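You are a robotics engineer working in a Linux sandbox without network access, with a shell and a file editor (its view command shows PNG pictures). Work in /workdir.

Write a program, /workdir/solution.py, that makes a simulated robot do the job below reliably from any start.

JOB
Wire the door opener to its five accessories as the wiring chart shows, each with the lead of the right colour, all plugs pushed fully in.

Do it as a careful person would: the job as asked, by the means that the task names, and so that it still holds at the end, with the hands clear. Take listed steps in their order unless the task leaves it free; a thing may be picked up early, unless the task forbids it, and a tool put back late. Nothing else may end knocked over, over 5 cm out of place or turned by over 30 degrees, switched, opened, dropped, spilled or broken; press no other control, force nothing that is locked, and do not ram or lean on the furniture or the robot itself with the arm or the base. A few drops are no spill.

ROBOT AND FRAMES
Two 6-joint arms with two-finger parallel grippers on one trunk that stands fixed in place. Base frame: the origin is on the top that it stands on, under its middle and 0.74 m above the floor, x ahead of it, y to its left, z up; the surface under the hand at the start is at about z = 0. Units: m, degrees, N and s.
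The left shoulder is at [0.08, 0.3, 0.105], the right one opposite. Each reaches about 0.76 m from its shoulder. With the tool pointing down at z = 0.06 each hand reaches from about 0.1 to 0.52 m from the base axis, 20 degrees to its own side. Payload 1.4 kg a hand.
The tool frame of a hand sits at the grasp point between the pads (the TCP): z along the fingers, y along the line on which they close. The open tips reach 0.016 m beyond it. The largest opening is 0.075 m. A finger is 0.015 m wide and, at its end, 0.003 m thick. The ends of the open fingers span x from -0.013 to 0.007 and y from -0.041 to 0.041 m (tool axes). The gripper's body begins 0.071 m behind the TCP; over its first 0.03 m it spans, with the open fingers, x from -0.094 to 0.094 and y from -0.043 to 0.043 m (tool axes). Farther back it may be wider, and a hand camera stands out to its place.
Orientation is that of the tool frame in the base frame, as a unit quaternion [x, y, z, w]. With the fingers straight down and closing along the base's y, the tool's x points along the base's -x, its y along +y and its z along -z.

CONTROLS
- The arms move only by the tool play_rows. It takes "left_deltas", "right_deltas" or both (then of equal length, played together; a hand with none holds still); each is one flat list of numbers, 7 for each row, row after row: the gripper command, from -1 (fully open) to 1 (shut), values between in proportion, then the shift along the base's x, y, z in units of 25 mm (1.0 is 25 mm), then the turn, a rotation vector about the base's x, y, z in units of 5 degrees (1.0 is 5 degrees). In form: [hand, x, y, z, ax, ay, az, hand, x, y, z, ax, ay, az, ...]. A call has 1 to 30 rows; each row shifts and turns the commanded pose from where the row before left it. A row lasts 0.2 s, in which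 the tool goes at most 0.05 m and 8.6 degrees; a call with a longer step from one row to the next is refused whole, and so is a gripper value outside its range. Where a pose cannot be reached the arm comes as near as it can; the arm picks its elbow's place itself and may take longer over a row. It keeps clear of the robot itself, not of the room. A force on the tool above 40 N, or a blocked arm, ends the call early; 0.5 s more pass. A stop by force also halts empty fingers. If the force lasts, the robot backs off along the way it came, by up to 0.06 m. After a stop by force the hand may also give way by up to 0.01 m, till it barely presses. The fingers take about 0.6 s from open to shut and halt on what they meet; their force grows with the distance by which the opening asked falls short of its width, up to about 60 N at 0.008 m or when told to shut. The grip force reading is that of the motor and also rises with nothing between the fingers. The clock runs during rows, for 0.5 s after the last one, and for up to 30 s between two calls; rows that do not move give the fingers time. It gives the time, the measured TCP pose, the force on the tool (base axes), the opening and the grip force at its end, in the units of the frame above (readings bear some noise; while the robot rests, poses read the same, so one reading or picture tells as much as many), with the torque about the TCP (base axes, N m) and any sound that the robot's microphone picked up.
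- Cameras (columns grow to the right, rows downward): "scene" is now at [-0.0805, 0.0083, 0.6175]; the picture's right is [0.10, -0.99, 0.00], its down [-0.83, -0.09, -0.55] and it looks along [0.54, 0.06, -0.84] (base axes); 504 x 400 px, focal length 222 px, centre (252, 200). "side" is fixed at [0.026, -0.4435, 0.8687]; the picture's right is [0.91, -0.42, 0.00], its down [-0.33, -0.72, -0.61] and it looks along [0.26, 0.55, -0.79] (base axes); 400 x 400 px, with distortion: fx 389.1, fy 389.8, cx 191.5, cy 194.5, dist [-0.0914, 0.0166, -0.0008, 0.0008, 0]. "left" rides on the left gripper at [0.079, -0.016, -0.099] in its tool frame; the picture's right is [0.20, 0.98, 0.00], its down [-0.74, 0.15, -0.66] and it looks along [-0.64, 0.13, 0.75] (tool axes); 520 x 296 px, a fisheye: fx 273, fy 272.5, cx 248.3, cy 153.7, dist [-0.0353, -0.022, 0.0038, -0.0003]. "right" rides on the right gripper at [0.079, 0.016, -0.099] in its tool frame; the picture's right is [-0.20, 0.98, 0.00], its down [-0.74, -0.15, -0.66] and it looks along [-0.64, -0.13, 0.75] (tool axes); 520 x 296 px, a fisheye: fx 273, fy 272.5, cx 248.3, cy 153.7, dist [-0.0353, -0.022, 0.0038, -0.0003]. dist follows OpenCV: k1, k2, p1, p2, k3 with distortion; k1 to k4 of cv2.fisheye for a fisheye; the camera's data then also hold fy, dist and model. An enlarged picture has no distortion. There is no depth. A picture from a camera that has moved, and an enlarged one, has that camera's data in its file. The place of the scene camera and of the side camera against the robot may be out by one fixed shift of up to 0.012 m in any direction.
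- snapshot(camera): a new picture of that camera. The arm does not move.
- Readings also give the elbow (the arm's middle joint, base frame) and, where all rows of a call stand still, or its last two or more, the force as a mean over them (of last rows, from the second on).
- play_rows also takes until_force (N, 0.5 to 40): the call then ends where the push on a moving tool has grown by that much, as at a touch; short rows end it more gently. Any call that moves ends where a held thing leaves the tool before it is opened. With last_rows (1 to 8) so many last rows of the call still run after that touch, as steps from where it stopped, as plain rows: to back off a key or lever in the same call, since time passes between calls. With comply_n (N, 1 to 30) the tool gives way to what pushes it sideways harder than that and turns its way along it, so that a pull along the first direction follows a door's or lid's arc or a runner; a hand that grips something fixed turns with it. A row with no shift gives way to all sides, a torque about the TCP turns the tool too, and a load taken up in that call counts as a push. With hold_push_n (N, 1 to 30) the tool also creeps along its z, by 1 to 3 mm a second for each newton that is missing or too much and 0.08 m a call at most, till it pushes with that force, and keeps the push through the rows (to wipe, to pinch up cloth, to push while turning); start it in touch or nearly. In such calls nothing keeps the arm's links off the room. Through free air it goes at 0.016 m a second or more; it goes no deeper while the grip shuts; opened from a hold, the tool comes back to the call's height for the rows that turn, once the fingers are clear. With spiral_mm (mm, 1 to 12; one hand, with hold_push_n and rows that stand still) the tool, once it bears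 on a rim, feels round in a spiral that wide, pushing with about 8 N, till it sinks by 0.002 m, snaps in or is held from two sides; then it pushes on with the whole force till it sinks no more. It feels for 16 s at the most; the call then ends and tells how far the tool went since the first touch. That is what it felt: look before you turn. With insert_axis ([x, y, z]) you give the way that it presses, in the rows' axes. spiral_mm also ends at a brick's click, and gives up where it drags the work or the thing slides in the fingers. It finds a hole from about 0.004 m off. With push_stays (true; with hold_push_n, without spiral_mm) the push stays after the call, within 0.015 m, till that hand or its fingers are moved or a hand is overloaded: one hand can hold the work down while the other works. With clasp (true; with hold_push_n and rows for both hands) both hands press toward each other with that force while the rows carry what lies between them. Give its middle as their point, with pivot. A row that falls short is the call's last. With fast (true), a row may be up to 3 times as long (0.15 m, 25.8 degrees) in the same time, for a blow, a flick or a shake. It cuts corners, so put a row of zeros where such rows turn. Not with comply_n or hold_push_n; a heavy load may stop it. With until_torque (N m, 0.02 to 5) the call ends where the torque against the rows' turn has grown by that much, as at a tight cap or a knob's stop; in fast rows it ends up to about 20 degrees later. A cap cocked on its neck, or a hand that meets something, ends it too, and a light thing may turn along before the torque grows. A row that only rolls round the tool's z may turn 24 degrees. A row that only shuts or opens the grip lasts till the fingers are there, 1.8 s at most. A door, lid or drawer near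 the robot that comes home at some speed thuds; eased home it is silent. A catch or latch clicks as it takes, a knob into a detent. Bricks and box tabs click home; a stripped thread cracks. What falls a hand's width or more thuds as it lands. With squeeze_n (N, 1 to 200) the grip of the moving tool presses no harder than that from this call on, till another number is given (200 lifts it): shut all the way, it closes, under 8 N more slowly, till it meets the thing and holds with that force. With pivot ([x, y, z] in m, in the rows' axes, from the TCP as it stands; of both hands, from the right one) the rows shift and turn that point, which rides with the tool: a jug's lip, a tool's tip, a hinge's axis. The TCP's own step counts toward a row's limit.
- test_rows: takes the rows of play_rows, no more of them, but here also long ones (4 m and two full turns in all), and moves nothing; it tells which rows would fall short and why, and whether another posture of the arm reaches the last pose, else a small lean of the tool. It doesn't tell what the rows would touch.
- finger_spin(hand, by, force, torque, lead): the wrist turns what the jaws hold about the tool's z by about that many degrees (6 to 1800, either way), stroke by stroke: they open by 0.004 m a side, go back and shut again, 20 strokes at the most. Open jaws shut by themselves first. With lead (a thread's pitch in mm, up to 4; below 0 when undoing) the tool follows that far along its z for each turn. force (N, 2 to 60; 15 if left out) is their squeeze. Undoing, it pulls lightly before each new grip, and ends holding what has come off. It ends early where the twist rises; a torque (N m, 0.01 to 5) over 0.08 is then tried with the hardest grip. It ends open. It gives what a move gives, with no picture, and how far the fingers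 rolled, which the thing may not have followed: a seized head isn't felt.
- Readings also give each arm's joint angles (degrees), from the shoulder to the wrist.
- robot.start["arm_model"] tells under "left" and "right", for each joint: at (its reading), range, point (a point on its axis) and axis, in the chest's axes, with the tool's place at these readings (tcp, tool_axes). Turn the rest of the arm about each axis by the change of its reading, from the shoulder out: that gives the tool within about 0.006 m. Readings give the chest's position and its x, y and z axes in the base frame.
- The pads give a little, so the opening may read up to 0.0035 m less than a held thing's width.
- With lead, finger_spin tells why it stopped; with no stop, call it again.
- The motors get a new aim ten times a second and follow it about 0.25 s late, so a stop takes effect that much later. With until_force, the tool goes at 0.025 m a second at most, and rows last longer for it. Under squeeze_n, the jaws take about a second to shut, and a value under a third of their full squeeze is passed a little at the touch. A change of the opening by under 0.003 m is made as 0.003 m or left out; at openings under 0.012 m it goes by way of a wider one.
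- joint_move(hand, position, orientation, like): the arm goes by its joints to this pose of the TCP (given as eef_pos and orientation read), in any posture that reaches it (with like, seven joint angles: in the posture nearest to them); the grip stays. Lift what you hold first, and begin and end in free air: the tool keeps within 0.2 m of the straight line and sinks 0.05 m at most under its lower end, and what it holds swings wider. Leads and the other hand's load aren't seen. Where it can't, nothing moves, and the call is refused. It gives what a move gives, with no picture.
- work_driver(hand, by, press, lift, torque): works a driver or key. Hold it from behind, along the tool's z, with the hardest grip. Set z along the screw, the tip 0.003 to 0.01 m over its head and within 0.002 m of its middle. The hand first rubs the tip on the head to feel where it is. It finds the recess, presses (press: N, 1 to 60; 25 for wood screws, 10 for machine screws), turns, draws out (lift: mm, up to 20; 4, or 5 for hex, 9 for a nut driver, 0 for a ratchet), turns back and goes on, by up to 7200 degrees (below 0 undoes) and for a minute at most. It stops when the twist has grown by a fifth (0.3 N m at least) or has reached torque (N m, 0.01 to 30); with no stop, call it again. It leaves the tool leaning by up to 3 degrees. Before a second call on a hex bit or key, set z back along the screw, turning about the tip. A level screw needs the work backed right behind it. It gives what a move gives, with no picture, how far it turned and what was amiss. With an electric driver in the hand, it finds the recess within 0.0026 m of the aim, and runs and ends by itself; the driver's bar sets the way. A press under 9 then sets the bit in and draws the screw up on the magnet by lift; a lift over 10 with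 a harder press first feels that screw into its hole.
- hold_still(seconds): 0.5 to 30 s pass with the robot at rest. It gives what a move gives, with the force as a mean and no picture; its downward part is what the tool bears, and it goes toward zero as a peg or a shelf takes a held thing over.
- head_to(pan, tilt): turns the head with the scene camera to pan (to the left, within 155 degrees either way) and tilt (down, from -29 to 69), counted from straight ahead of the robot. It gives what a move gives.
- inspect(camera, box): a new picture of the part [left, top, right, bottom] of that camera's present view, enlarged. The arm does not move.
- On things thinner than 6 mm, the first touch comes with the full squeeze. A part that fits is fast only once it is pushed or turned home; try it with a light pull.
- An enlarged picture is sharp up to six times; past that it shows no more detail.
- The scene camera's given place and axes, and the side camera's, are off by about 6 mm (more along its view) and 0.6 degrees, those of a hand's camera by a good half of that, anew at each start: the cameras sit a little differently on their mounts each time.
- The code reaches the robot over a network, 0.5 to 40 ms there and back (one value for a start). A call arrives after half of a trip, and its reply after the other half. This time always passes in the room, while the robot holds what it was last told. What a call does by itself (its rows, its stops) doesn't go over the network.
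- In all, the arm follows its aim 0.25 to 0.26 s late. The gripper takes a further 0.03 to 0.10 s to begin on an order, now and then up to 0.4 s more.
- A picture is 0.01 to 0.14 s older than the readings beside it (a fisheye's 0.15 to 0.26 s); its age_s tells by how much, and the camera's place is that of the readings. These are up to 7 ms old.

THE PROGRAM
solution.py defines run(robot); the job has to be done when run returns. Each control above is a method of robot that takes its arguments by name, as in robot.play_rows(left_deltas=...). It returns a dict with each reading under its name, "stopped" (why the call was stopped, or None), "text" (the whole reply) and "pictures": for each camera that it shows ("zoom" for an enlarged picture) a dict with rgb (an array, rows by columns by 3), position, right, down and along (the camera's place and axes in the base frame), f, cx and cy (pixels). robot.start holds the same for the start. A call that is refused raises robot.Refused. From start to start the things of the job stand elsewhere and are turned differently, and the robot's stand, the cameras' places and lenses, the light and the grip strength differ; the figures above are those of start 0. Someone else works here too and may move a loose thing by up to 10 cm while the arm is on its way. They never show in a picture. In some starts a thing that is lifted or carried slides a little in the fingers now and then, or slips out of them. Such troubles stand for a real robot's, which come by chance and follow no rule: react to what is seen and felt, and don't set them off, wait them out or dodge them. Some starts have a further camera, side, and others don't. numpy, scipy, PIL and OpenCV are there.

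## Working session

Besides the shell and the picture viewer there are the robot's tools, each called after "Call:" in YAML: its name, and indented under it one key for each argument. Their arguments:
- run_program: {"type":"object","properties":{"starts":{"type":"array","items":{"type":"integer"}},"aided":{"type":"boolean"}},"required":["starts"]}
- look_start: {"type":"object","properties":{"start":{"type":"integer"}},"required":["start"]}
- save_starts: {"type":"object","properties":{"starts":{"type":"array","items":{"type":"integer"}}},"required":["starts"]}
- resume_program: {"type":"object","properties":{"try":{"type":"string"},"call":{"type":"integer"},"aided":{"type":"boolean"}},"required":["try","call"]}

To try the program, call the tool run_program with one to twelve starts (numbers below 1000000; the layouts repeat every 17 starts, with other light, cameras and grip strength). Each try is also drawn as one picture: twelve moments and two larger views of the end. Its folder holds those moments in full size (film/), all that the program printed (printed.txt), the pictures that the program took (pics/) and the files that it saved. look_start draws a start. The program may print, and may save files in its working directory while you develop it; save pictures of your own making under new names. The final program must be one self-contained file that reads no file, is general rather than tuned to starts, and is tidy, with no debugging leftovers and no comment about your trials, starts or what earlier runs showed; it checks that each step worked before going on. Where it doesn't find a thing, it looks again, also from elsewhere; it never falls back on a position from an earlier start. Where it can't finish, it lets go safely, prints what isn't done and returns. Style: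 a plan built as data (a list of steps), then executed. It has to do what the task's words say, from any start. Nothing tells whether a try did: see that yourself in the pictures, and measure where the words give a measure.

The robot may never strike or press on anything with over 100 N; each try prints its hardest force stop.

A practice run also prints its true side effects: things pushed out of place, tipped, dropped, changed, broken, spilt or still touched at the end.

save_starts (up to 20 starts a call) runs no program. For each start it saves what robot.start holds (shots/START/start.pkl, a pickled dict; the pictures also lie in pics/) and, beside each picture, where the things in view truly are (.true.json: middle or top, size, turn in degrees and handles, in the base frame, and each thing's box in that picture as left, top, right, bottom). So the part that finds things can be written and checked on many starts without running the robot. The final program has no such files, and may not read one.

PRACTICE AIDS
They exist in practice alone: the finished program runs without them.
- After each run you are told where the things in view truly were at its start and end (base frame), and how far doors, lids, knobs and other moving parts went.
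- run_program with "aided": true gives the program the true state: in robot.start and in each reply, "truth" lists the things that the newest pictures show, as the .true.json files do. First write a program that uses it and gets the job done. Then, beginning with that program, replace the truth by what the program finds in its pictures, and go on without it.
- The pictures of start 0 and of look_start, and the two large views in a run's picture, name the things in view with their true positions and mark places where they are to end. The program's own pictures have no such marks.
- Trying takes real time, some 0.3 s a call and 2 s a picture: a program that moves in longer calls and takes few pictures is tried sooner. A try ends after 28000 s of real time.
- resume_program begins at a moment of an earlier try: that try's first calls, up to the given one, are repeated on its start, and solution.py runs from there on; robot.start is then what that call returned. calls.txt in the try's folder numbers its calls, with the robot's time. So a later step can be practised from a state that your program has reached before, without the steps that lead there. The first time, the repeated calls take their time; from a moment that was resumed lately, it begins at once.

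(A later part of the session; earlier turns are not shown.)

View /workdir/v/a.png

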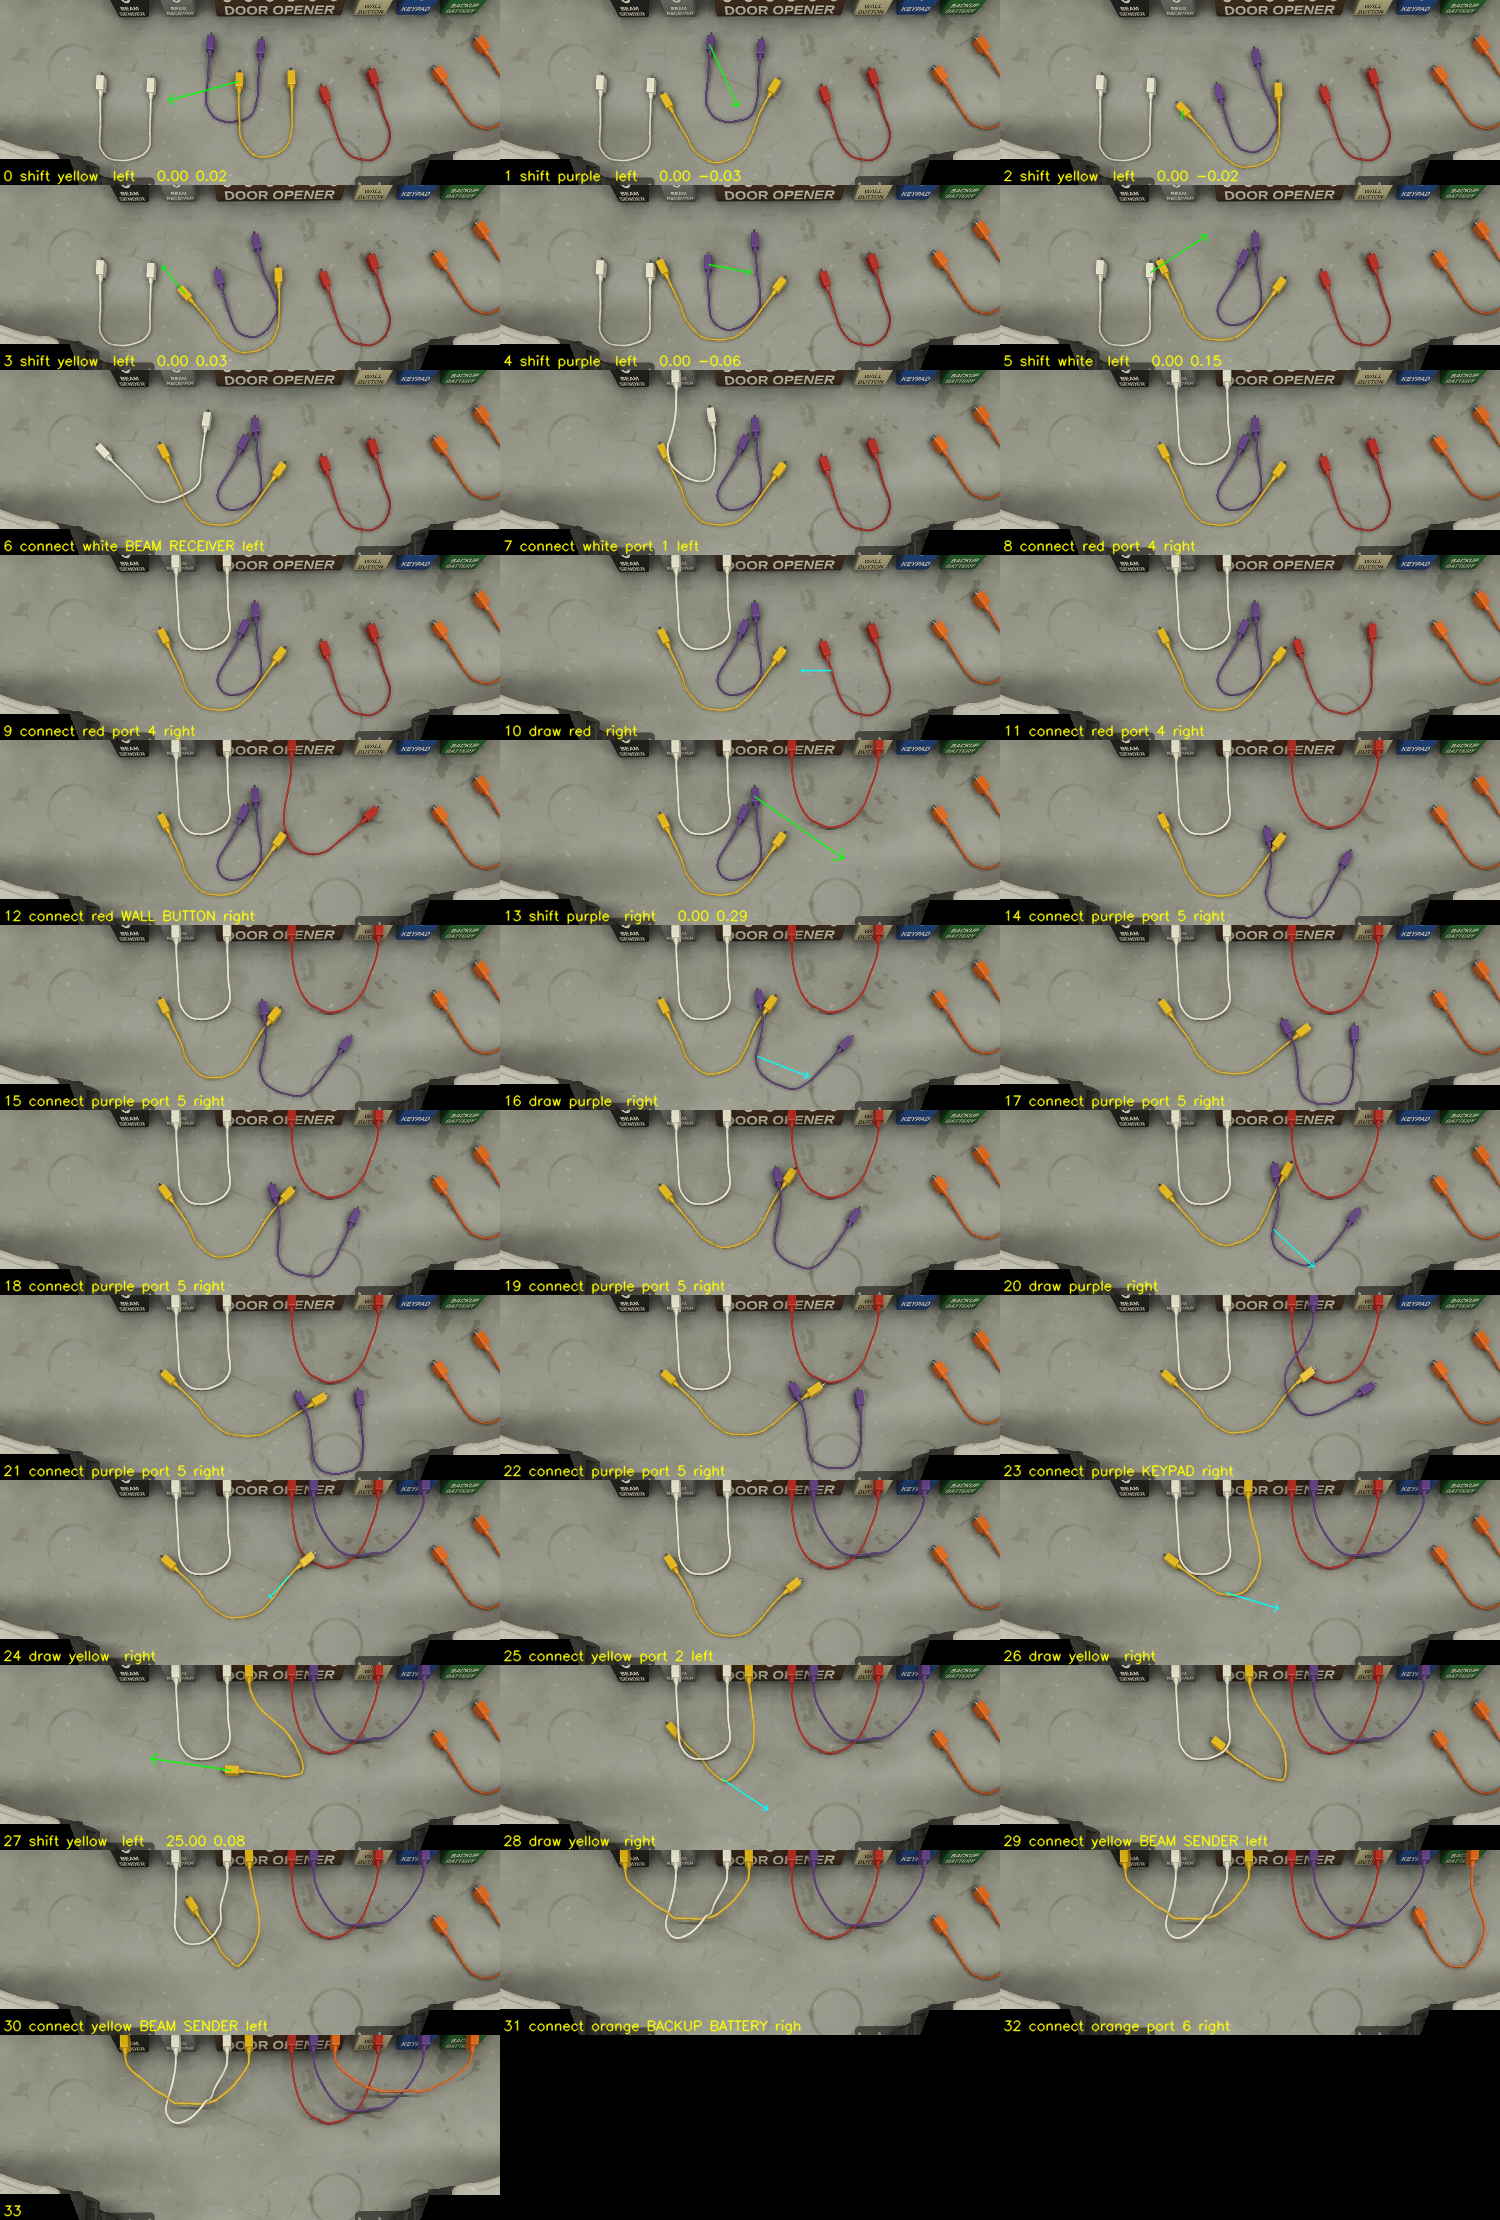

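```bash
cd /workdir && f=runs/025_start8/notes.txt; sed -n '60,115p;298,345p' $f | grep -v "scene" | cut -c1-200; echo ....; sed -n 1150,1170p $f | cut -c1-200
```

```text
  [view 26] find purple
find 0.90 [ 2.8  3.0 -0.2] [358.8  88.4   3.3] [-0.6  1.6 -6.5] 0.88
  [view 27] track purple
track [ 0.4 -0.0  0.4] [-0.3  1.9 -6.6] 0.09
  [view 28] find purple
find 0.88 [-1.7 -6.2  1.0] [357.1  82.2   4.3] [-0.6  2.2 -8.6] 0.94
   error [16.5 -3.9 -5.7]
   shift left [2.5 0.4 2.2]
  [view 29] track purple
track [ 2.4  1.7 -0.2] [-0.2  2.2 -8.3] 0.81
   error [ 4.4  2.7 -0.8]
   shift left [ 0.4 -0.8  0.7]
  [view 30] track purple
track [-0.3  0.4  0.5] [-0.3  2.1 -8.3] 0.66
   error [ 0.1 -0.3  1.2]
grip 14.10 [-0.7 -0.0 14.4] [0.0 0.7 0.0] err [ 0.1 -0.3  1.2]
   haul [346.5  82.7  46.6] [-4.2  2.9 -2.6] 14.10
  [view 31] lifted purple
   foreign 0.00
   haul [295.1  57.3  42.4] [-0.8  2.8  0.6] 14.10
   haul [242.2  35.4  42.8] [-0.0  2.2  0.2] 14.10
STOP left stopped in row 4 (left hand): the force on the tool passed its limit at 40 N (the readings are from after the stop); the commanded pose is now the measured one [223.2  37.0  19.3] [ 0.4  0.4
TROUBLE 83 the left arm could not make its move
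== make room for a lead 96.00
scan [] | white [282.9 299.0] 0 [276.6 198.0] 0 | yellow [229.6 132.9] 48 [266.4 -55.6] 0 | red [ 259.7 -147.8] 24 [ 294.2 -242.7] 24 | purple [263.4  62.1] 12 [332.9 -12.3] 12 | orange [ 299.2 -376.9
-- shift yellow [229.6 132.9   7.5] left [30.0  0.0] [212.5 137.5   7.5] 0.00 -0.02
jump [-0.4 -0.9  1.0 -0.4 -0.0  0.2]
  [view 38] find yellow
find 0.94 [0.5 8.8 2.1] [225.2 146.8   5.5] [ 0.1  2.1 43.2] 0.92
  [view 39] track yellow
track [1.0 0.9 1.8] [-0.2  2.6 43.2] 0.03
  [view 40] find yellow
find 0.69 [ 3.8 -8.6  3.7] [229.1 138.2   9.2] [ 7.1  5.5 35.4] 0.49
TROUBLE 113 the yellow plug is not where it was seen
== make room for a lead 120.70
scan [] | white [282.9 299.0] 0 [276.6 198.0] 0 | yellow [231.7 129.3] 36 [266.4 -55.6] 0 | red [ 259.7 -147.8] 24 [ 294.2 -242.7] 24 | purple [263.4  62.1] 12 [332.9 -12.3] 12 | orange [ 299.2 -376.9
-- shift yellow [231.7 129.3   7.5] left [30.0  0.0] [287.5 175.0   7.5] 0.00 0.03
jump [-0.3 -0.0 -0.4  0.4 -0.1 -0.5]
  [view 47] find yellow
find 0.91 [-0.5  6.4  2.7] [226.4 140.8   6.1] [-0.7  3.3 40.6] 0.94
  [view 48] track yellow
track [ 0.3 -1.8  0.4] [ 0.3  3.6 40.8] 0.94
   error [15.1 -3.9 -5.7]
   shift left [-0.6  1.4  0.4]
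scan ['BEAM RECEIVER', 'port 1'] | white | yellow [285.1 171.7] 24 [248.6 -56.9] -36 | red [ 259.7 -147.8] 24 [ 294.2 -242.7] 24 | purple [302.4  14.1] -24 [336.3 -10.2] 0 | orange [ 299.2 -376.9] 36 
== choose the next lead 328.10
order red purple yellow orange
== make room for a lead 328.10
== plug in a lead's one end 328.10
-- ends port 4 0.00 False WALL BUTTON 0.00 False
-- connect red port 4 right
jump [-0.4  0.0 -0.7  0.2 -0.4 -0.6]
  [view 110] sight WALL BUTTON
sight WALL BUTTON [-6.8  7.1 -5.3] [-0.0  2.5  1.0] 1.00
  [view 111] sight port 4
sight port 4 [ 4.3 -3.6  2.8] [-0.0  0.6  0.7] 1.00 [  1.0  -2.8 -20.2] [ -0.2 -16.5   0.3] 0.74
  [view 112] find red
find 0.90 [-0.2  0.1 -0.7] [ 256.9 -144.1    4.3] [ 1.5  1.2 20.9] 0.83
STOP right None [ 226.5 -156.0   28.5] [0.2 0.3 3.0] True
TROUBLE 346 the right arm could not make its move
== plug in a lead's one end 353.00
scan ['BEAM RECEIVER', 'port 1'] | white | yellow [285.1 171.7] 24 [248.6 -56.9] -36 | red [ 259.7 -147.8] 24 [ 294.2 -242.7] 24 | purple [303.5  13.7] -24 [336.3 -10.2] 0 | orange [ 299.2 -376.9] 36 
   refused would fall short: row 28 (row 28: the arm would meet the robot's body; short by 0.006 m and 1.0 degrees; anoth
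   refused would fall short: row 28 (row 28: the arm would meet the robot's body; short by 0.005 m and 1.0 degrees; anoth
   refused would fall short: row 28 (row 28: the arm would meet the robot's body; short by 0.005 m and 1.0 degrees; anoth
   refused would fall short: row 28 (row 28: the arm would meet the robot's body; short by 0.005 m and 1.0 degrees; anoth
-- ends port 4 0.00 False WALL BUTTON 0.00 False
   refused would fall short: row 28 (row 28: the arm would meet the robot's body; short by 0.006 m and 1.0 degrees; anoth
   refused would fall short: row 28 (row 28: the arm would meet the robot's body; short by 0.005 m and 1.0 degrees; anoth
   refused would fall short: row 28 (row 28: the arm would meet the robot's body; short by 0.005 m and 1.0 degrees; anoth
   refused would fall short: row 28 (row 28: the arm would meet the robot's body; short by 0.005 m and 1.0 degrees; anoth
-- connect red port 4 right
jump [-0.3 -0.3  1.1 -0.7 -0.3 -0.1]
  [view 119] find red
find 0.93 [ 3.4  0.8 -3.0] [ 260.4 -143.5    2.0] [ 3.6  0.3 21.4] 0.77
STOP right None [ 231.9 -154.2   32.1] [ 0.4 -1.9  3.5] True
TROUBLE 365 the right arm could not make its move
== plug in a lead's one end 372.50
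....
== plug in a lead's one end 1160.40
-- ends port 6 0.09 False BACKUP BATTERY 0.00 False
-- connect orange BACKUP BATTERY right
jump [-0.1 -0.1  0.6  0.0  0.0  0.3]
  [view 381] sight BACKUP BATTERY
sight BACKUP BATTERY [-0.9  3.4  0.3] [-0.0  1.7  1.0] 1.00
  [view 382] find orange
find 0.94 [1.6 0.8 1.2] [ 350.9 -443.4    2.6] [ 0.9  2.5 36.6] 0.92
  [view 383] track orange
track [1.1 0.4 0.6] [-0.3  2.5 36.6] 0.95
   error [16.4 -1.9 -5.5]
   shift left [ 2.0 -1.5  1.5]
  [view 384] track orange
track [-0.2 -0.8  0.6] [-0.0  2.3 36.6] 0.95
   error [-0.0 -2.9 -1.0]
STOP right stopped in row 1 (right hand): the force on the tool passed its limit at 40 N (the readings are from after the stop); the commanded pose is now the measured one [ 340.6 -453.0   21.0] [ 0.2
grip 14.10 [-6.0 -0.0 20.1] [0.0 0.4 0.0] err [-0.0 -2.9 -1.0]
   haul [ 336.6 -454.1   46.4] [ 0.8 -1.3  1.6] 14.10
  [view 385] lifted orange
   foreign 0.00
   haul [ 344.0 -423.3   50.4] [-0.8 -2.4  1.2] 14.10
```

```bash
cd /workdir && ls && wc -l src/*.py && cat ov.py | head -60
```

```text
__pycache__
an1.py
an10.py
an2.py
an3.py
an4.py
an5.py
an6.py
an7.py
an8.py
an9.py
dev.py
e1.py
e10.py
e11.py
e12.py
e13.py
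e14.py
e2.py
e3.py
e4.py
e5.py
e6.py
e7.py
e8.py
e9.py
ed.py
kin.py
lagd.py
lg.py
lib0.py
maps.py
mk.sh
mont.py
nv.py
ov.py
p1.py
p2.py
p3.py
p4.py
pics
plug0.py
runs
sc.py
shots
show.py
solution.py
src
src_v1
src_v2
src_v3
src_v4
start0
sv.py
t1.py
t10.py
t11.py
t12.py
t13.py
t14.py
t15.py
t16.py
t2.py
t3.py
t4.py
t5.py
t6.py
t7.py
t8.py
t9.py
tx.py
v
vis0.py
   122 src/a_geom.py
   267 src/b_arm.py
   289 src/c_vision.py
   106 src/d_text.py
   254 src/e_bench.py
   866 src/f_job.py
    60 src/x1.py
    83 src/x2.py
   103 src/x3.py
    22 src/x4.py
    22 src/x5.py
    18 src/x6.py
    35 src/x7.py
    41 src/z_dev.py
  2288 total
import sys,glob,re
for run in sys.argv[1:]:
  for d in sorted(glob.glob('runs/'+run+'*'),key=lambda s:int(s.split('start')[1])):
    out=[];t=0
    for l in open(d+'/notes.txt'):
        w=l.split()
        if l.startswith('=='): t=int(float(w[-1]))
        elif l.startswith('-- connect'): out.append('%s>%s%s'%(w[2][0].upper(),''.join(x[0] for x in w[3:-1]),w[-1][0]))
        elif l.startswith('-- finish'): out.append('FIN')
        elif l.startswith(('-- shift','-- draw')):
            v=[[int(float(x)) for x in s.split()[:2]] for s in re.findall(r'\[([^\]]*)\]',l)]
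            out.append('%s:%s%s(%d,%d>%d,%d)'%(w[1][:2],w[2][0],'l' if ' left ' in l else 'r',*v[0],*v[2]))
        elif l.startswith('   MISS'): out.append('m')
        elif l.startswith('TROUBLE'): out.append('\n   !!'+l[8:].strip()+' |')
        elif l.startswith('Traceback'): out.append('CRASH')
    print(d[5:],t,' '.join(out))
```

```bash
cd /workdir && cat src/f_job.py
```

```text
# ---------------------------------------------------------------- holding a plug

LEAN = deg(30)                          # keeps the hand's body off the devices
PINCH_DEPTH = 0.0035                    # of the fingertips, below a plug's axis: clear of cables on the table
OPENING, NARROW, RELEASE = 0.03, 0.018, 0.025
HOVER, POISED = 0.055, 0.008            # heights above a grasp from which the hand camera looks

# along: the fingertips' place on the plug; run_up: from how far behind they come
Grasp = collections.namedtuple("Grasp", "lean turn along run_up")
PLUGGING = Grasp(LEAN, 0.0, -0.0125, 0.016)
PRESSING = Grasp(deg(42), 0.0, -0.0125, 0.016)      # from farther behind: stronger, and clear of a lens hood
SHIFTING = [Grasp(deg(lean), turn, -0.005 * np.cos(turn), 0.016 * (lean == 30))
            for turn in (0.0, np.pi) for lean in (30, 15, 3, -12, -25)]


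def hand_hull():
    """Points on the outside of the open hand and its camera, in the tool frame."""
    points = []
    for z in np.arange(0.016, -0.072, -0.008):
        front, rear = max(0.6 * z - 0.018, (z - 0.0135) / 0.42), 0.016 - 0.55 * z
        thickness = max(0.0062 - 0.2 * z, min(0.002 - 0.7 * z, 0.028))
        for x, y in ((front, 0.0), (rear, 0.0), (0.0, thickness)):
            points += [[x, side * (OPENING / 2 + y), z] for side in (-1, 1)]
    points += itertools.product(np.linspace(-0.094, 0.094, 5), (-0.043, 0, 0.043), (-0.071, -0.101))
    points += itertools.product((0.1,), (-0.035, 0, 0.035), (-0.09, -0.125))
    return np.array(points)


HULL = hand_hull()


def tool_pose(plug, grasp):
    """Where the tool stands when it holds a plug that lies at this pose."""
    forward = plug.axes[:, 0]
    rise = np.arcsin(forward[2]) * np.cos(grasp.turn)
    tool = rot(UP * (yaw_of(forward) + grasp.turn)) @ leaning(grasp.lean + min(rise, deg(6)))
    return plug.centre + forward * grasp.along - UP * PINCH_DEPTH - tool @ FINGERTIP, tool


def approach(arm, plug, grasp, height):
    """The posture at this height on the way down to a grasp, or None."""
    position, tool = tool_pose(plug, grasp)
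    step = UP * height + heading(yaw_of(tool[:, 0])) * grasp.run_up * (height > 0)
    if height > POISED:
        return arm.solve(position + step, tool)
    q = arm.solve(position, tool)
    return None if q is None else arm.shifted(q, step)


class Held:
    """A plug between the fingers: its centre and axes in the tool frame."""

    def __init__(self, arm, colour, plug):
        self.arm, self.colour, self.source = arm, colour, plug
        self.centre = arm.axes.T @ (plug.centre - arm.position) * [1, 0, 1]
        forward = unit(arm.axes.T @ plug.axes[:, 0] * [1, 0, 1])
        sideways = np.array([0.0, np.sign(arm.axes[:, 1] @ plug.axes[:, 1]), 0.0])
        self.axes = np.c_[forward, sideways, np.cross(forward, sideways)]
        self.taken = self.centre, self.axes

    @property
    def tip(self):
        return self.centre + self.axes[:, 0] * TIP

    def pose(self):
        return Plug(self.arm.position + self.arm.axes @ self.centre, self.arm.axes @ self.axes)

    def tool_for(self, plug):
        """The tool pose that brings the plug to this pose."""
        tool = plug.axes @ self.axes.T
        return plug.centre - tool @ self.centre, tool

    def feel(self):
        if self.arm.gap < 0.0125:
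            raise Trouble(f"the {self.colour} plug slipped out of the fingers")

    def check(self, view):
        """Measure where the plug sits in the fingers now: it may have slid."""
        self.feel()
        arm = self.arm
        rate = plug_rate(self.colour, close_up_likeness(view, self.colour, arm.tint))
        hidden = covered(view, arm.finger_solids())
        centre, axes = arm.position + arm.axes @ self.taken[0], arm.axes @ self.taken[1]
        *pose, match = fit_plug(view, centre, axes, rate, [0.0006] * 3 + [0.01, 0.012, 0.01], 0.0015, hidden)
        if match < 0.65:
            *slid, better = max((fit_plug(view, centre + axes @ [ahead, 0, up], axes @ rot([0, pitch, 0]), rate,
                                          [0.003, 0.0006, 0.003, 0.01, 0.1, 0.01], 0.003, hidden)
                                 for ahead in (0, -0.006, 0.006) for up in (0, -0.004, 0.004)
                                 for pitch in deg([0, -14, 14])), key=lambda fit: fit[2])
            note("   slid?", match, better)  #DBG
            if better > max(match + 0.12, 0.55):
                pose, match = slid, better
                self.taken = arm.axes.T @ (pose[0] - arm.position), arm.axes.T @ pose[1]
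        if match < 0.35:
            raise Trouble(f"the {self.colour} plug does not show between the fingers")
        self.centre, self.axes = arm.axes.T @ (pose[0] - arm.position), arm.axes.T @ pose[1]
        note("   held", self.centre * 1000, np.degrees(rotvec(leaning(LEAN) @ self.axes)), match)  #DBG

    def hides(self, view):
        return covered(view, self.arm.finger_solids() + plug_parts(*self.pose())[:2], 0.0008)

    def check_unhooked(self):
        """Make sure that no other cable has come up with the plug."""
        arm, plug = self.arm, self.pose()
        view = arm.look(plug.centre, 0.028)
        top = [[x, y, HALF_WIDTH] for x in np.linspace(-0.012, 0.012, 13) for y in (-0.004, 0, 0.004)]
        uv = view.project(plug.centre + np.array(top) @ plug.axes.T)
        planes = hsv(sample(view.image, uv)[None], arm.tint)
        own = 180 if self.colour == "white" else hue_distance(planes[0], self.colour)    # a sheen shifts its hue
        foreign = max(np.mean(hue_likeness(planes, colour) * (planes[1] > 0.66 * (colour != "purple"))
                              * (4 * hue_distance(planes[0], colour) < own)) for colour in HUES)
        keep(view, "lifted " + self.colour, tint=arm.tint, pose=tuple(plug))  #DBG
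        note("   foreign", float(foreign))  #DBG
        if foreign > 0.1:
            raise Trouble(f"another cable lies across the {self.colour} plug")

    def way(self, poses, step=0.02):
        """The arm's path that takes the plug through these poses, or None."""
        path = self.arm.line([self.tool_for(pose) for pose in poses], step=step)
        return path if path is not None and self.arm.admits(path) else None

    def haul(self, poses, step=0.02):
        """Move the plug through these poses, but stop if its cable holds it back."""
        arm, path = self.arm, self.way(poses, step)
        if path is None:
            raise Trouble(f"the {arm.side} arm cannot carry the {self.colour} plug there")
        for part in np.array_split(path, (len(path) + 3) // 4):
            arm.move(part, 1)
            lag = arm.forward(part[-1])[0] - arm.position
            note("   haul", arm.position * 1000, lag * 1000, arm.gap * 1000)  #DBG
            self.feel()
            if np.linalg.norm(lag) > 0.024:
                raise Trouble(f"the {self.colour} lead is caught")


# ---------------------------------------------------------------- what the hands do

LOW_CARRY, HIGH_CARRY = 0.035, 0.075    # over the bare table, and over cables that hang from sockets
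REACH = 0.52                            # farther out an arm sags and sticks
GENTLE = (6, 14)                        # N, to get a pin into its hole
ROCKING = [(0, 0), (3.5, 0), (-3.5, 0), (0, 3.5), (0, -3.5)]            # degrees, nose down and leftward
FIRM = [(21, 0, 0)] + [(force, *turn) for force in (25, 30) for turn in ROCKING]
HOME = (26, 0, 0)                       # after the snap, down to the stop
FIRMEST = [(force, *turn) for force in (26, 31, 35) for turn in ROCKING] + [(42, 0, 0), (46, 0, 0)]
NUDGES = [(0, 0), (0, 0), (0, -1.5), (0, 1.5), (1.5, 0), (-1.5, 0)]     # mm, leftward and up


class Hands:
    """Both arms at the bench. Places are given as the head sees them; each arm reckons them a little differently."""

    def __init__(self, robot, bench):
        self.arms = [Arm(robot, side) for side in ("left", "right")]
        self.bench = bench
        self.sighted = {arm: {} for arm in self.arms}   # socket: its pose as that arm reckons it
        self.held = None

    # ------------------------------------------------ getting about

    def landmark(self, arm, point):
        """The socket nearest to this point among those that the arm has measured."""
        return min(self.sighted[arm], key=lambda name: distance(self.bench.sockets[name], point))

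    def offset(self, arm, point):
        """What to add to a place seen by the head to get it as this arm reckons."""
        if not self.sighted[arm]:
            return np.zeros(3)
        name = self.landmark(arm, point)
        return self.sighted[arm][name].centre - self.bench.sockets[name]

    def reckoned(self, arm, plug):
        return Plug(plug.centre + self.offset(arm, plug.centre), plug.axes)

    def room(self, arm, q):
        """The hand's distance from the devices, the plugs that stand in them and the robot's own feet."""
        position, axes, _ = arm.forward(q)
        hull = position + HULL @ axes.T
        feet = [(other.points[0], 0.045) for other in self.arms] + [(np.zeros(3), 0.03)]
        room = min(distance(hull[:, :2], foot[:2]).min() - radius for foot, radius in feet)
        bench = self.bench
        boxes = [([0, bench.span[0], 0], [0.13, bench.span[1], 0.105])]
        for name, socket in bench.sockets.items():
            along = bench.local(socket)[1]
            if name in bench.standing:
                boxes.append(([-0.032, along - 0.008, 0.037], [0, along + 0.008, 0.053]))
            if name.startswith("BEAM"):
                boxes.append(([-0.014, along - 0.013, 0.06], [0, along + 0.013, 0.088]))
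        low, high = np.array(boxes).transpose(1, 0, 2)[:, :, None]
        local = bench.local(hull - self.offset(arm, position))
        return min(room, np.linalg.norm(over(np.maximum(low - local, local - high)), axis=-1).min())

    def can_take(self, arm, plug, grasp):
        """Whether a hand gets to a plug in this way, with a little to spare near the arm's foot."""
        centre, axes = self.reckoned(arm, plug)
        if distance(centre, arm.points[0]) > REACH:
            return False
        for spare in (0.006, 0.0):
            place, postures = Plug(centre + unit((arm.points[0] - centre) * [1, 1, 0]) * spare, axes), []
            for height in (0, POISED, HOVER):
                postures.insert(0, approach(arm, place, grasp, height))
                if postures[0] is None or self.room(arm, postures[0]) < 0.003:
                    return False
        return self.route(arm, postures) is not None

    def can_move(self, arm, plug, grasp, place):
        """Whether a hand that gets to a plug in this way can also carry it to that place."""
        if not self.can_take(arm, place, grasp):
            return False
        ends = [tool_pose(self.reckoned(arm, pose), grasp) for pose in (plug, place)]
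        path = arm.line([(position + UP * LOW_CARRY, tool) for position, tool in ends], arm.solve(*ends[0]))
        return path is not None and min(map(arm.margin, path)) > deg(4) and self.route(arm, path) is not None

    def can_serve(self, arm, name):
        seat = Plug(self.bench.seat(name), self.bench.axes)
        return distance(seat.centre, arm.points[0]) < REACH and arm.solve(*tool_pose(seat, PLUGGING)) is not None

    def nearest(self, point):
        return sorted(self.arms, key=lambda arm: distance(point, arm.points[0]))

    def server(self, plug, name):
        """The arm best placed to bring a plug from this pose straight to a socket, or None."""
        arms = self.nearest((2 * self.bench.sockets[name] + plug.centre) / 3)
        return next((arm for arm in arms if self.can_serve(arm, name) and self.can_take(arm, plug, PLUGGING)), None)

    def route(self, arm, goals):
        """A path for an empty hand to these postures, high enough to clear everything, or None."""
        spare = min(0.015, *(self.room(arm, q) for q in [arm.q] + goals)) - 0.004
        for height in (0.11, 0.135, 0.16, 0.2, 0.25):
            up, down = ([arm.raised(q, level) for level in (0.07, height)] for q in (arm.q, goals[0]))
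            path = arm.between(up + down[::-1] + goals, 0.035)
            if (all(arm.forward(q)[0][2] > 0.08 for q in np.linspace(up[1], down[1], 12))
                    and all(self.room(arm, q) > spare for q in path) and arm.admits(path)):
                return path
        return None

    def travel(self, arm, goal):
        if goal is None:
            raise Trouble(f"out of the {arm.side} arm's reach")
        for other in self.arms:
            if other is not arm:
                self.park(other)
        if arm.parked:      # a stop of either arm shifts the aims of both
            arm.jump(PARKED)
        arm.move(self.route(arm, [goal]))

    def park(self, arm):
        if not arm.parked:
            if self.route(arm, [PARKED]) is None:   # folded up tight: first unfold a little
                arm.move(arm.between([arm.shifted(arm.q, heading(-arm.outward * arm.q[0]) * 0.02 + UP * 0.02)], 0.01))
            arm.move(self.route(arm, [PARKED]))

    # ------------------------------------------------ getting ready

    def ready(self, arm):
        """Find the hand camera's true place from the fingertips, then swing out of the head's view."""
        arm.fingers(0.04, 0)
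        arm.move(arm.between([RAISED], 0.035), 0)
        arm.jump(RAISED)
        for turn in (-28, -42, -16, -55):
            arm.move(arm.between([deg([turn, 0, 100, 78, 90, 0])], 0.035))
            middle = arm.position + arm.axes @ FINGERTIP
            view = arm.look(middle, 0.035)
            expected = middle + np.outer([-1, 1], arm.axes[:, 1]) * (arm.gap / 2 + 0.0015)
            found = find_fingertips(view, expected, arm.axes[:, 2])
            keep(view, "tips")  #DBG
            if found is not None:
                break
        arm.move(arm.between([PARKED], 0.035), 0)
        if found is None:
            raise Trouble(f"could not make out the {arm.side} fingertips")
        tool = view.axes @ arm.camera_axes.T
        arm.camera_at = arm.camera_at + tool.T @ (middle - found)
        note("mount", arm.side, tool.T @ (middle - found) * 1000)  #DBG
        tint = np.median(view.image[:view.size[1] // 3].reshape(-1, 3), 0)
        arm.tint = tint / tint.mean()

    def take_bearings(self, arm, near):
        """Tie an arm's reckoning to the head's at an accessory's socket, which has no look-alike beside it."""
        if not self.sighted[arm]:
            free = [name for name in ACCESSORIES if name not in self.bench.standing and self.can_serve(arm, name)]
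            if free:
                self.sight(arm, min(free, key=lambda name: distance(self.bench.sockets[name], near)))

    def sight(self, arm, name):
        """Measure a socket with the empty hand, from nearly the posture in which it will be served."""
        socket, axes = self.bench.sockets[name], self.bench.axes
        if name not in ACCESSORIES:
            self.take_bearings(arm, socket)
        if name in self.sighted[arm]:
< truncated lines 291-587 >
...he picture of the table up to date; look from elsewhere if one of these leads doesn't show."""
        def attempt():
            if not self.up_to_date:
                self.bench.scan()
                self.seated -= self.bench.empty
            self.up_to_date = all(self.bench.accounted(lead) for lead in leads)
            return self.up_to_date

        self.hands.withdraw()
        with contextlib.suppress(Trouble):
            self.bench.search(attempt, "every plug")

    def done(self, lead):
        return len(self.seated & set(lead.sockets))

    def loose_ends(self, lead):
        """The lead's plugs on the table, each with its socket: the left plug goes to the left one."""
        bench = self.bench
        plugs = bench.loose[lead.colour]
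        sockets = [name for name in lead.sockets if name not in bench.standing | self.seated]
        if len(plugs) == 1:
            sockets.sort(key=lambda name: distance(bench.sockets[name], plugs[0].centre))
        ends = []
        for index, (plug, name) in enumerate(zip(plugs, sockets)):
            left = name == lead.sockets[0]
            other = lead.sockets[int(left)]
            mate = plugs[1 - index].centre if len(plugs) == len(sockets) == 2 else bench.seat(other)
            ends.append(End(lead, plug, name, 1 if left else -1, mate, other))
        return ends

    # ------------------------------------------------ keeping the plugs free

    def hanging(self):
        return [lead for lead in self.bench.leads if self.done(lead) == 2]

    def held_down(self, lead):
        """Whether a loose lead lies over this one, and would be dragged along with it."""
        return any(other not in self.hanging() for other in self.bench.above[lead])

    def choose_lead(self):
        """Order the leads from the top of the heap down, and so that few plugs have to be moved out of the way."""
        bench = self.bench
        self.look_over([])

        def cost(first, later):
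            buried = sum(bench.under_arch([first], end.plug.centre, ARCH_MARGIN) for end in self.loose_ends(later))
            crowded = sum(bench.gap_to([later], end.plug.centre) < 0.013 for end in self.loose_ends(first))
            fenced = sum(bench.under_arch([first], bench.seat(name), 0) for name in later.sockets)
            return 5 * (later in bench.above[first]) + buried + 0.4 * crowded + 0.6 * fenced

        costs = {pair: cost(*pair) for pair in itertools.permutations(self.later, 2)}
        self.lead, *self.later = min(itertools.permutations(self.later),
                                     key=lambda order: sum(costs[pair] for pair in itertools.combinations(order, 2)))
        note("order", *[lead.colour for lead in [self.lead] + self.later])  #DBG

    def before(self, lead):
        """The other leads that will hang from their sockets by the time this one is plugged in."""
        order = [self.lead] + self.later
        return [other for other in self.bench.leads if other not in order[order.index(lead):]]

    def strain(self, end, points, other):
        """How ill a plug at these points goes with its lead's other end being at `other`: dragged, or crossed."""
        return over(distance(points, other) - SLACK) + over(0.04 - end.side * (points - other)[..., 1])

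    def covered(self, end):
        """Whether another cable is in the way of gripping this plug, or would be caught by lifting it."""
        bench, lead, (centre, axes) = self.bench, end.lead, end.plug
        overhead = [other for other in self.hanging() if lead not in bench.above[other] or other in bench.above[lead]]
        trapping = [other for other in overhead if bench.apart(lead, other)]
        body = centre + np.outer([-0.012, -0.006, 0.0], axes[:, 0])
        return (bench.under_arch(trapping, centre, 0) or bench.gap_to(overhead, body).min() < 0.012
                or bench.gap_to(bench.others(lead), body).min() < 0.002)

    def best_move(self, end):
        """The best way to lay this plug somewhere free and handy: (gain, arm, grasp, place), or None."""
        bench, hands = self.bench, self.hands
        places = [Plug(point, axes) for axes in (np.eye(3), rot(UP * deg(25) * end.side)) for point in PLACES]
        places.append(end.plug)
        points = np.array([place.centre for place in places])
        forward = np.array([place.axes[:, 0] for place in places])
        footprint = points[:, None] + forward[:, None] * np.array([[0.022], [0], [-0.02], [-0.04]])
        handiness = (0.4 * distance(points, bench.seat(end.socket))
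                     + self.strain(end, points, bench.seat(end.mate_socket))
                     + 3 * self.strain(end, points, end.mate + [0, 0.02 * end.side, 0]))
        crossed = {other: bench.gap_to([other], courses(points, end.mate)).min(1) < 0.004
                   for other in bench.others(end.lead) if other not in self.hanging()}
        costs = (handiness + 0.3 * distance(points, end.plug.centre) + 0.03 * np.abs(forward[:, 1])
                 + 5 * over(0.028 - bench.gap_to(bench.others(end.lead), footprint).min(1))
                 + sum(0.1 * (distance(points, tried) < 0.03) for tried in self.laid[end.socket])
                 + sum(crosses * (0.1 if other in self.before(end.lead) else 0.02) for other, crosses in crossed.items()))
        free = (bench.on_open_table(points, 0.065) & (distance(points, end.mate) < CABLE_LENGTH - 0.04)
                & ~bench.under_arch(self.before(end.lead), points, ARCH_MARGIN + 0.012))
        if self.lead in crossed:    # nothing is laid on the lead whose turn it is
            free &= ~crossed[self.lead] & (bench.gap_to([self.lead], footprint).min(1) > 0.015)
        ways = [(arm, grasp) for grasp in SHIFTING for arm in hands.nearest(end.plug.centre)
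                if hands.can_take(arm, end.plug, grasp)]
        ways.sort(key=lambda way: distance(way[0].points[0], end.plug.centre) > 0.45)
        for index in [index for index in np.argsort(costs[:-1]) if free[index]][:600 * bool(ways)]:
            place = places[index]
            sprung = Plug(place.centre, rot(UP * SPRING * end.side))
            if hands.server(place, end.socket) and hands.server(sprung, end.socket):
                for arm, grasp in ways:
                    if hands.can_move(arm, end.plug, grasp, place):
                        return handiness[-1] - handiness[index], arm, grasp, place
        return None

    @contextlib.contextmanager
    def holding(self, arm, end, grasp):
        """Pick a plug up to carry it somewhere, and keep count of how often that goes wrong."""
        self.up_to_date = False
        self.fumbled[end.socket] += 1
        self.hands.take(arm, end.lead.colour, end.plug, grasp)
        self.hands.lift()
        if self.fumbled[end.socket] <= ATTEMPTS:
            self.hands.held.check_unhooked()
        yield
        self.fumbled[end.socket] = 0

    def shift(self, ends, least_gain=-np.inf):
        """Lay one of these plugs in a better place. False if there is no such move."""
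        moves = [(*move, end) for move, end in zip(map(self.best_move, ends), ends) if move and move[0] > least_gain]
        if not moves:
            return False
        gain, arm, grasp, place, end = max(moves, key=lambda move: move[0])
        note("-- shift", end.lead.colour, end.plug.centre * 1000, arm.side, np.degrees(np.array(grasp[:2])), place.centre * 1000, np.degrees(yaw_of(place.axes[:, 0])), gain)  #DBG
        self.laid[end.socket].append(place.centre)
        with self.holding(arm, end, grasp):
            self.hands.lay_down(place)
        return True

    def draw(self, end):
        """Draw a plug by its cable from under what covers it, or else towards the open middle of the table.

        False if no hand gets to the cable."""
        bench, hands = self.bench, self.hands
        spots = bench.trace(end.lead.colour, end.plug)[2:]
        spots.sort(key=lambda spot: 0.1 * distance(spot.centre, end.plug.centre)
                   + over(0.025 - bench.gap_to(bench.others(end.lead), spot.centre))
                   + 0.03 * bench.under_arch(self.hanging(), spot.centre, 0.015))
        inward = unit(np.array([0.26, 0.12 * np.sign(end.plug.centre[1]), HALF_WIDTH]) - end.plug.centre)
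        covered = self.covered(end)
        for spot, length in itertools.product(spots, DRAWS):
            if length > max(distance(spots[0].centre, end.plug.centre) + 0.02, DRAWS[2]):
                continue
            way = length * (-spot.axes[:, 0] if covered else inward)
            for grasp, arm in itertools.product(SHIFTING, hands.nearest(spot.centre)):
                if not grasp.run_up and all(hands.can_take(arm, Plug(spot.centre + step, spot.axes), grasp)
                                            for step in (0, way)):
                    note("-- draw", end.lead.colour, end.plug.centre * 1000, arm.side, np.degrees(np.array(grasp[:2])), spot.centre * 1000, way * 1000)  #DBG
                    self.up_to_date = False
                    hands.draw_by_cable(arm, spot, grasp, way)
                    return True
        return False

    def make_room(self):
        """Move the plugs of the leads still to come from where this one is going to hang, as far as they lie free."""
        for _ in range(MOVES):
            self.look_over([])
            buried = [end for lead in self.later if not self.held_down(lead) for end in self.loose_ends(lead)
                      if self.bench.under_arch([self.lead], end.plug.centre, ARCH_MARGIN) and not self.covered(end)]
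            if self.done(self.lead) == 2 or not self.shift(buried):
                return

    # ------------------------------------------------ plugging in

    def plug_in(self, count):
        """Go on until `count` ends of the lead are home."""
        bench, lead = self.bench, self.lead
        for move in itertools.count():
            self.look_over([lead])
            half_in = sorted(bench.standing & set(lead.sockets) - self.seated)
            ends = self.loose_ends(lead)
            if self.done(lead) >= count:
                return
            if move == MOVES:
                raise Trouble(f"could not lay the {lead.colour} lead ready")
            if half_in:
                self.finish(lead, half_in[0])
            elif not ends:
                raise Trouble(f"could not find a loose {lead.colour} plug")
            elif not self.advance(ends, move):
                raise Trouble(f"neither hand gets to the {lead.colour} plug or its cable")

    def advance(self, ends, move):
        """Make the first possible move of these: free a plug, bring the lead nearer, plug it in, fetch it in reach."""
        def drag(end):
            seat = self.bench.seat(end.socket)
            return sum(self.strain(mate, mate.plug.centre, seat) for mate in ends if mate is not end)

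        free = [end for end in ends if not self.covered(end)]
        end = min(ends, key=lambda e: drag(e) + 0.02 * (not any(e is f for f in free))
                  + 0.01 * (not self.hands.server(e.plug, e.socket)) + 0.001 * distance(e.mate, self.bench.seat(e.socket)))
        note("-- ends", *[x for e in ends for x in (e.socket, drag(e), bool(self.covered(e)))])  #DBG
        stuck = move == 0 and self.fumbled[end.socket] % 3 == 2
        return (move < 3 and any(self.draw(e) for e in ends if self.covered(e))
                or stuck and (self.draw(end) or self.shift([end]))
                or move < 5 and drag(end) > 0.03 and self.shift(free, 0.015)
                or self.connect(end) or self.shift([end]) or self.draw(end))

    def connect(self, end):
        """Take a plug to its socket and push it home. False if no hand can do so from where it lies."""
        hands = self.hands
        arm = hands.server(end.plug, end.socket)
        if arm is None:
            return False
        note("-- connect", end.lead.colour, end.socket, arm.side)  #DBG
        hands.sight(arm, end.socket)
        with self.holding(arm, end, PLUGGING):
            hands.bring_before(end.socket)
        arm.snapped = False
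        hands.enter(end.socket)
        if hands.press(end.socket, FIRM):
            self.seated.add(end.socket)
        elif not arm.holds_fast():
            raise Trouble(f"the plug does not hold in {end.socket}")
        hands.let_go(arm)
        return True

    def finish(self, lead, name):
        """Push home a plug that stands in its socket but has not snapped in."""
        hands, bench = self.hands, self.bench
        arm = hands.nearest(bench.sockets[name])[0]
        note("-- finish", name)  #DBG
        if self.pressed[name] >= ATTEMPTS:
            raise Trouble(f"the plug was not heard to snap home in {name}")
        self.up_to_date, arm.snapped = False, False
        hands.take(arm, lead.colour, Plug(bench.seat(name) - bench.axes[:, 0] * 0.004, bench.axes), PRESSING)
        if hands.press(name, FIRMEST):
            self.seated.add(name)
        self.pressed[name] += not arm.snapped
        hands.let_go(arm)

    # ------------------------------------------------ the plan

    def preparation(self):
        steps = [(f"get the {arm.side} arm ready", self.hands.ready, (arm,)) for arm in self.hands.arms]
        return steps + [("read the chart and find the sockets", self.survey, ())]

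    def wiring(self):
        """The steps for all the leads that are not yet in at both ends."""
        self.look_over(self.bench.leads)
        self.later = [lead for lead in self.bench.leads if self.done(lead) < 2]
        return len(self.later) * [("choose the next lead", self.choose_lead, ()),
                                  ("make room for a lead", self.make_room, ()),
                                  ("plug in a lead's one end", self.plug_in, (1,)),
                                  ("make room for a lead", self.make_room, ()),
                                  ("plug in a lead's other end", self.plug_in, (2,))]

    def left_to_do(self):
        return [f"the {lead.colour} lead is not plugged into {name}"
                for lead in self.bench.leads for name in lead.sockets if name not in self.seated]


def execute(job, plan):
    """Carry out the steps; one that fails is tried again. Gives those that did not work out."""
    failed = []
    for title, action, arguments in plan:
        for _ in range(ATTEMPTS):
            note("==", title, REC.time)  #DBG
            try:
                action(*arguments)
                break
            except Trouble as trouble:
                reason = trouble
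                note("TROUBLE", int(REC.time), trouble)  #DBG
                job.hands.withdraw()
        else:
            failed.append(f"could not {title}: {reason}")
    return failed


def run(robot):
    job = Job(robot)
    failed = execute(job, job.preparation())
    if not failed:
        for _ in range(ROUNDS):
            failed = execute(job, job.wiring())
    job.hands.withdraw()
    for line in failed + job.left_to_do():
        print("Not done:", line)
```

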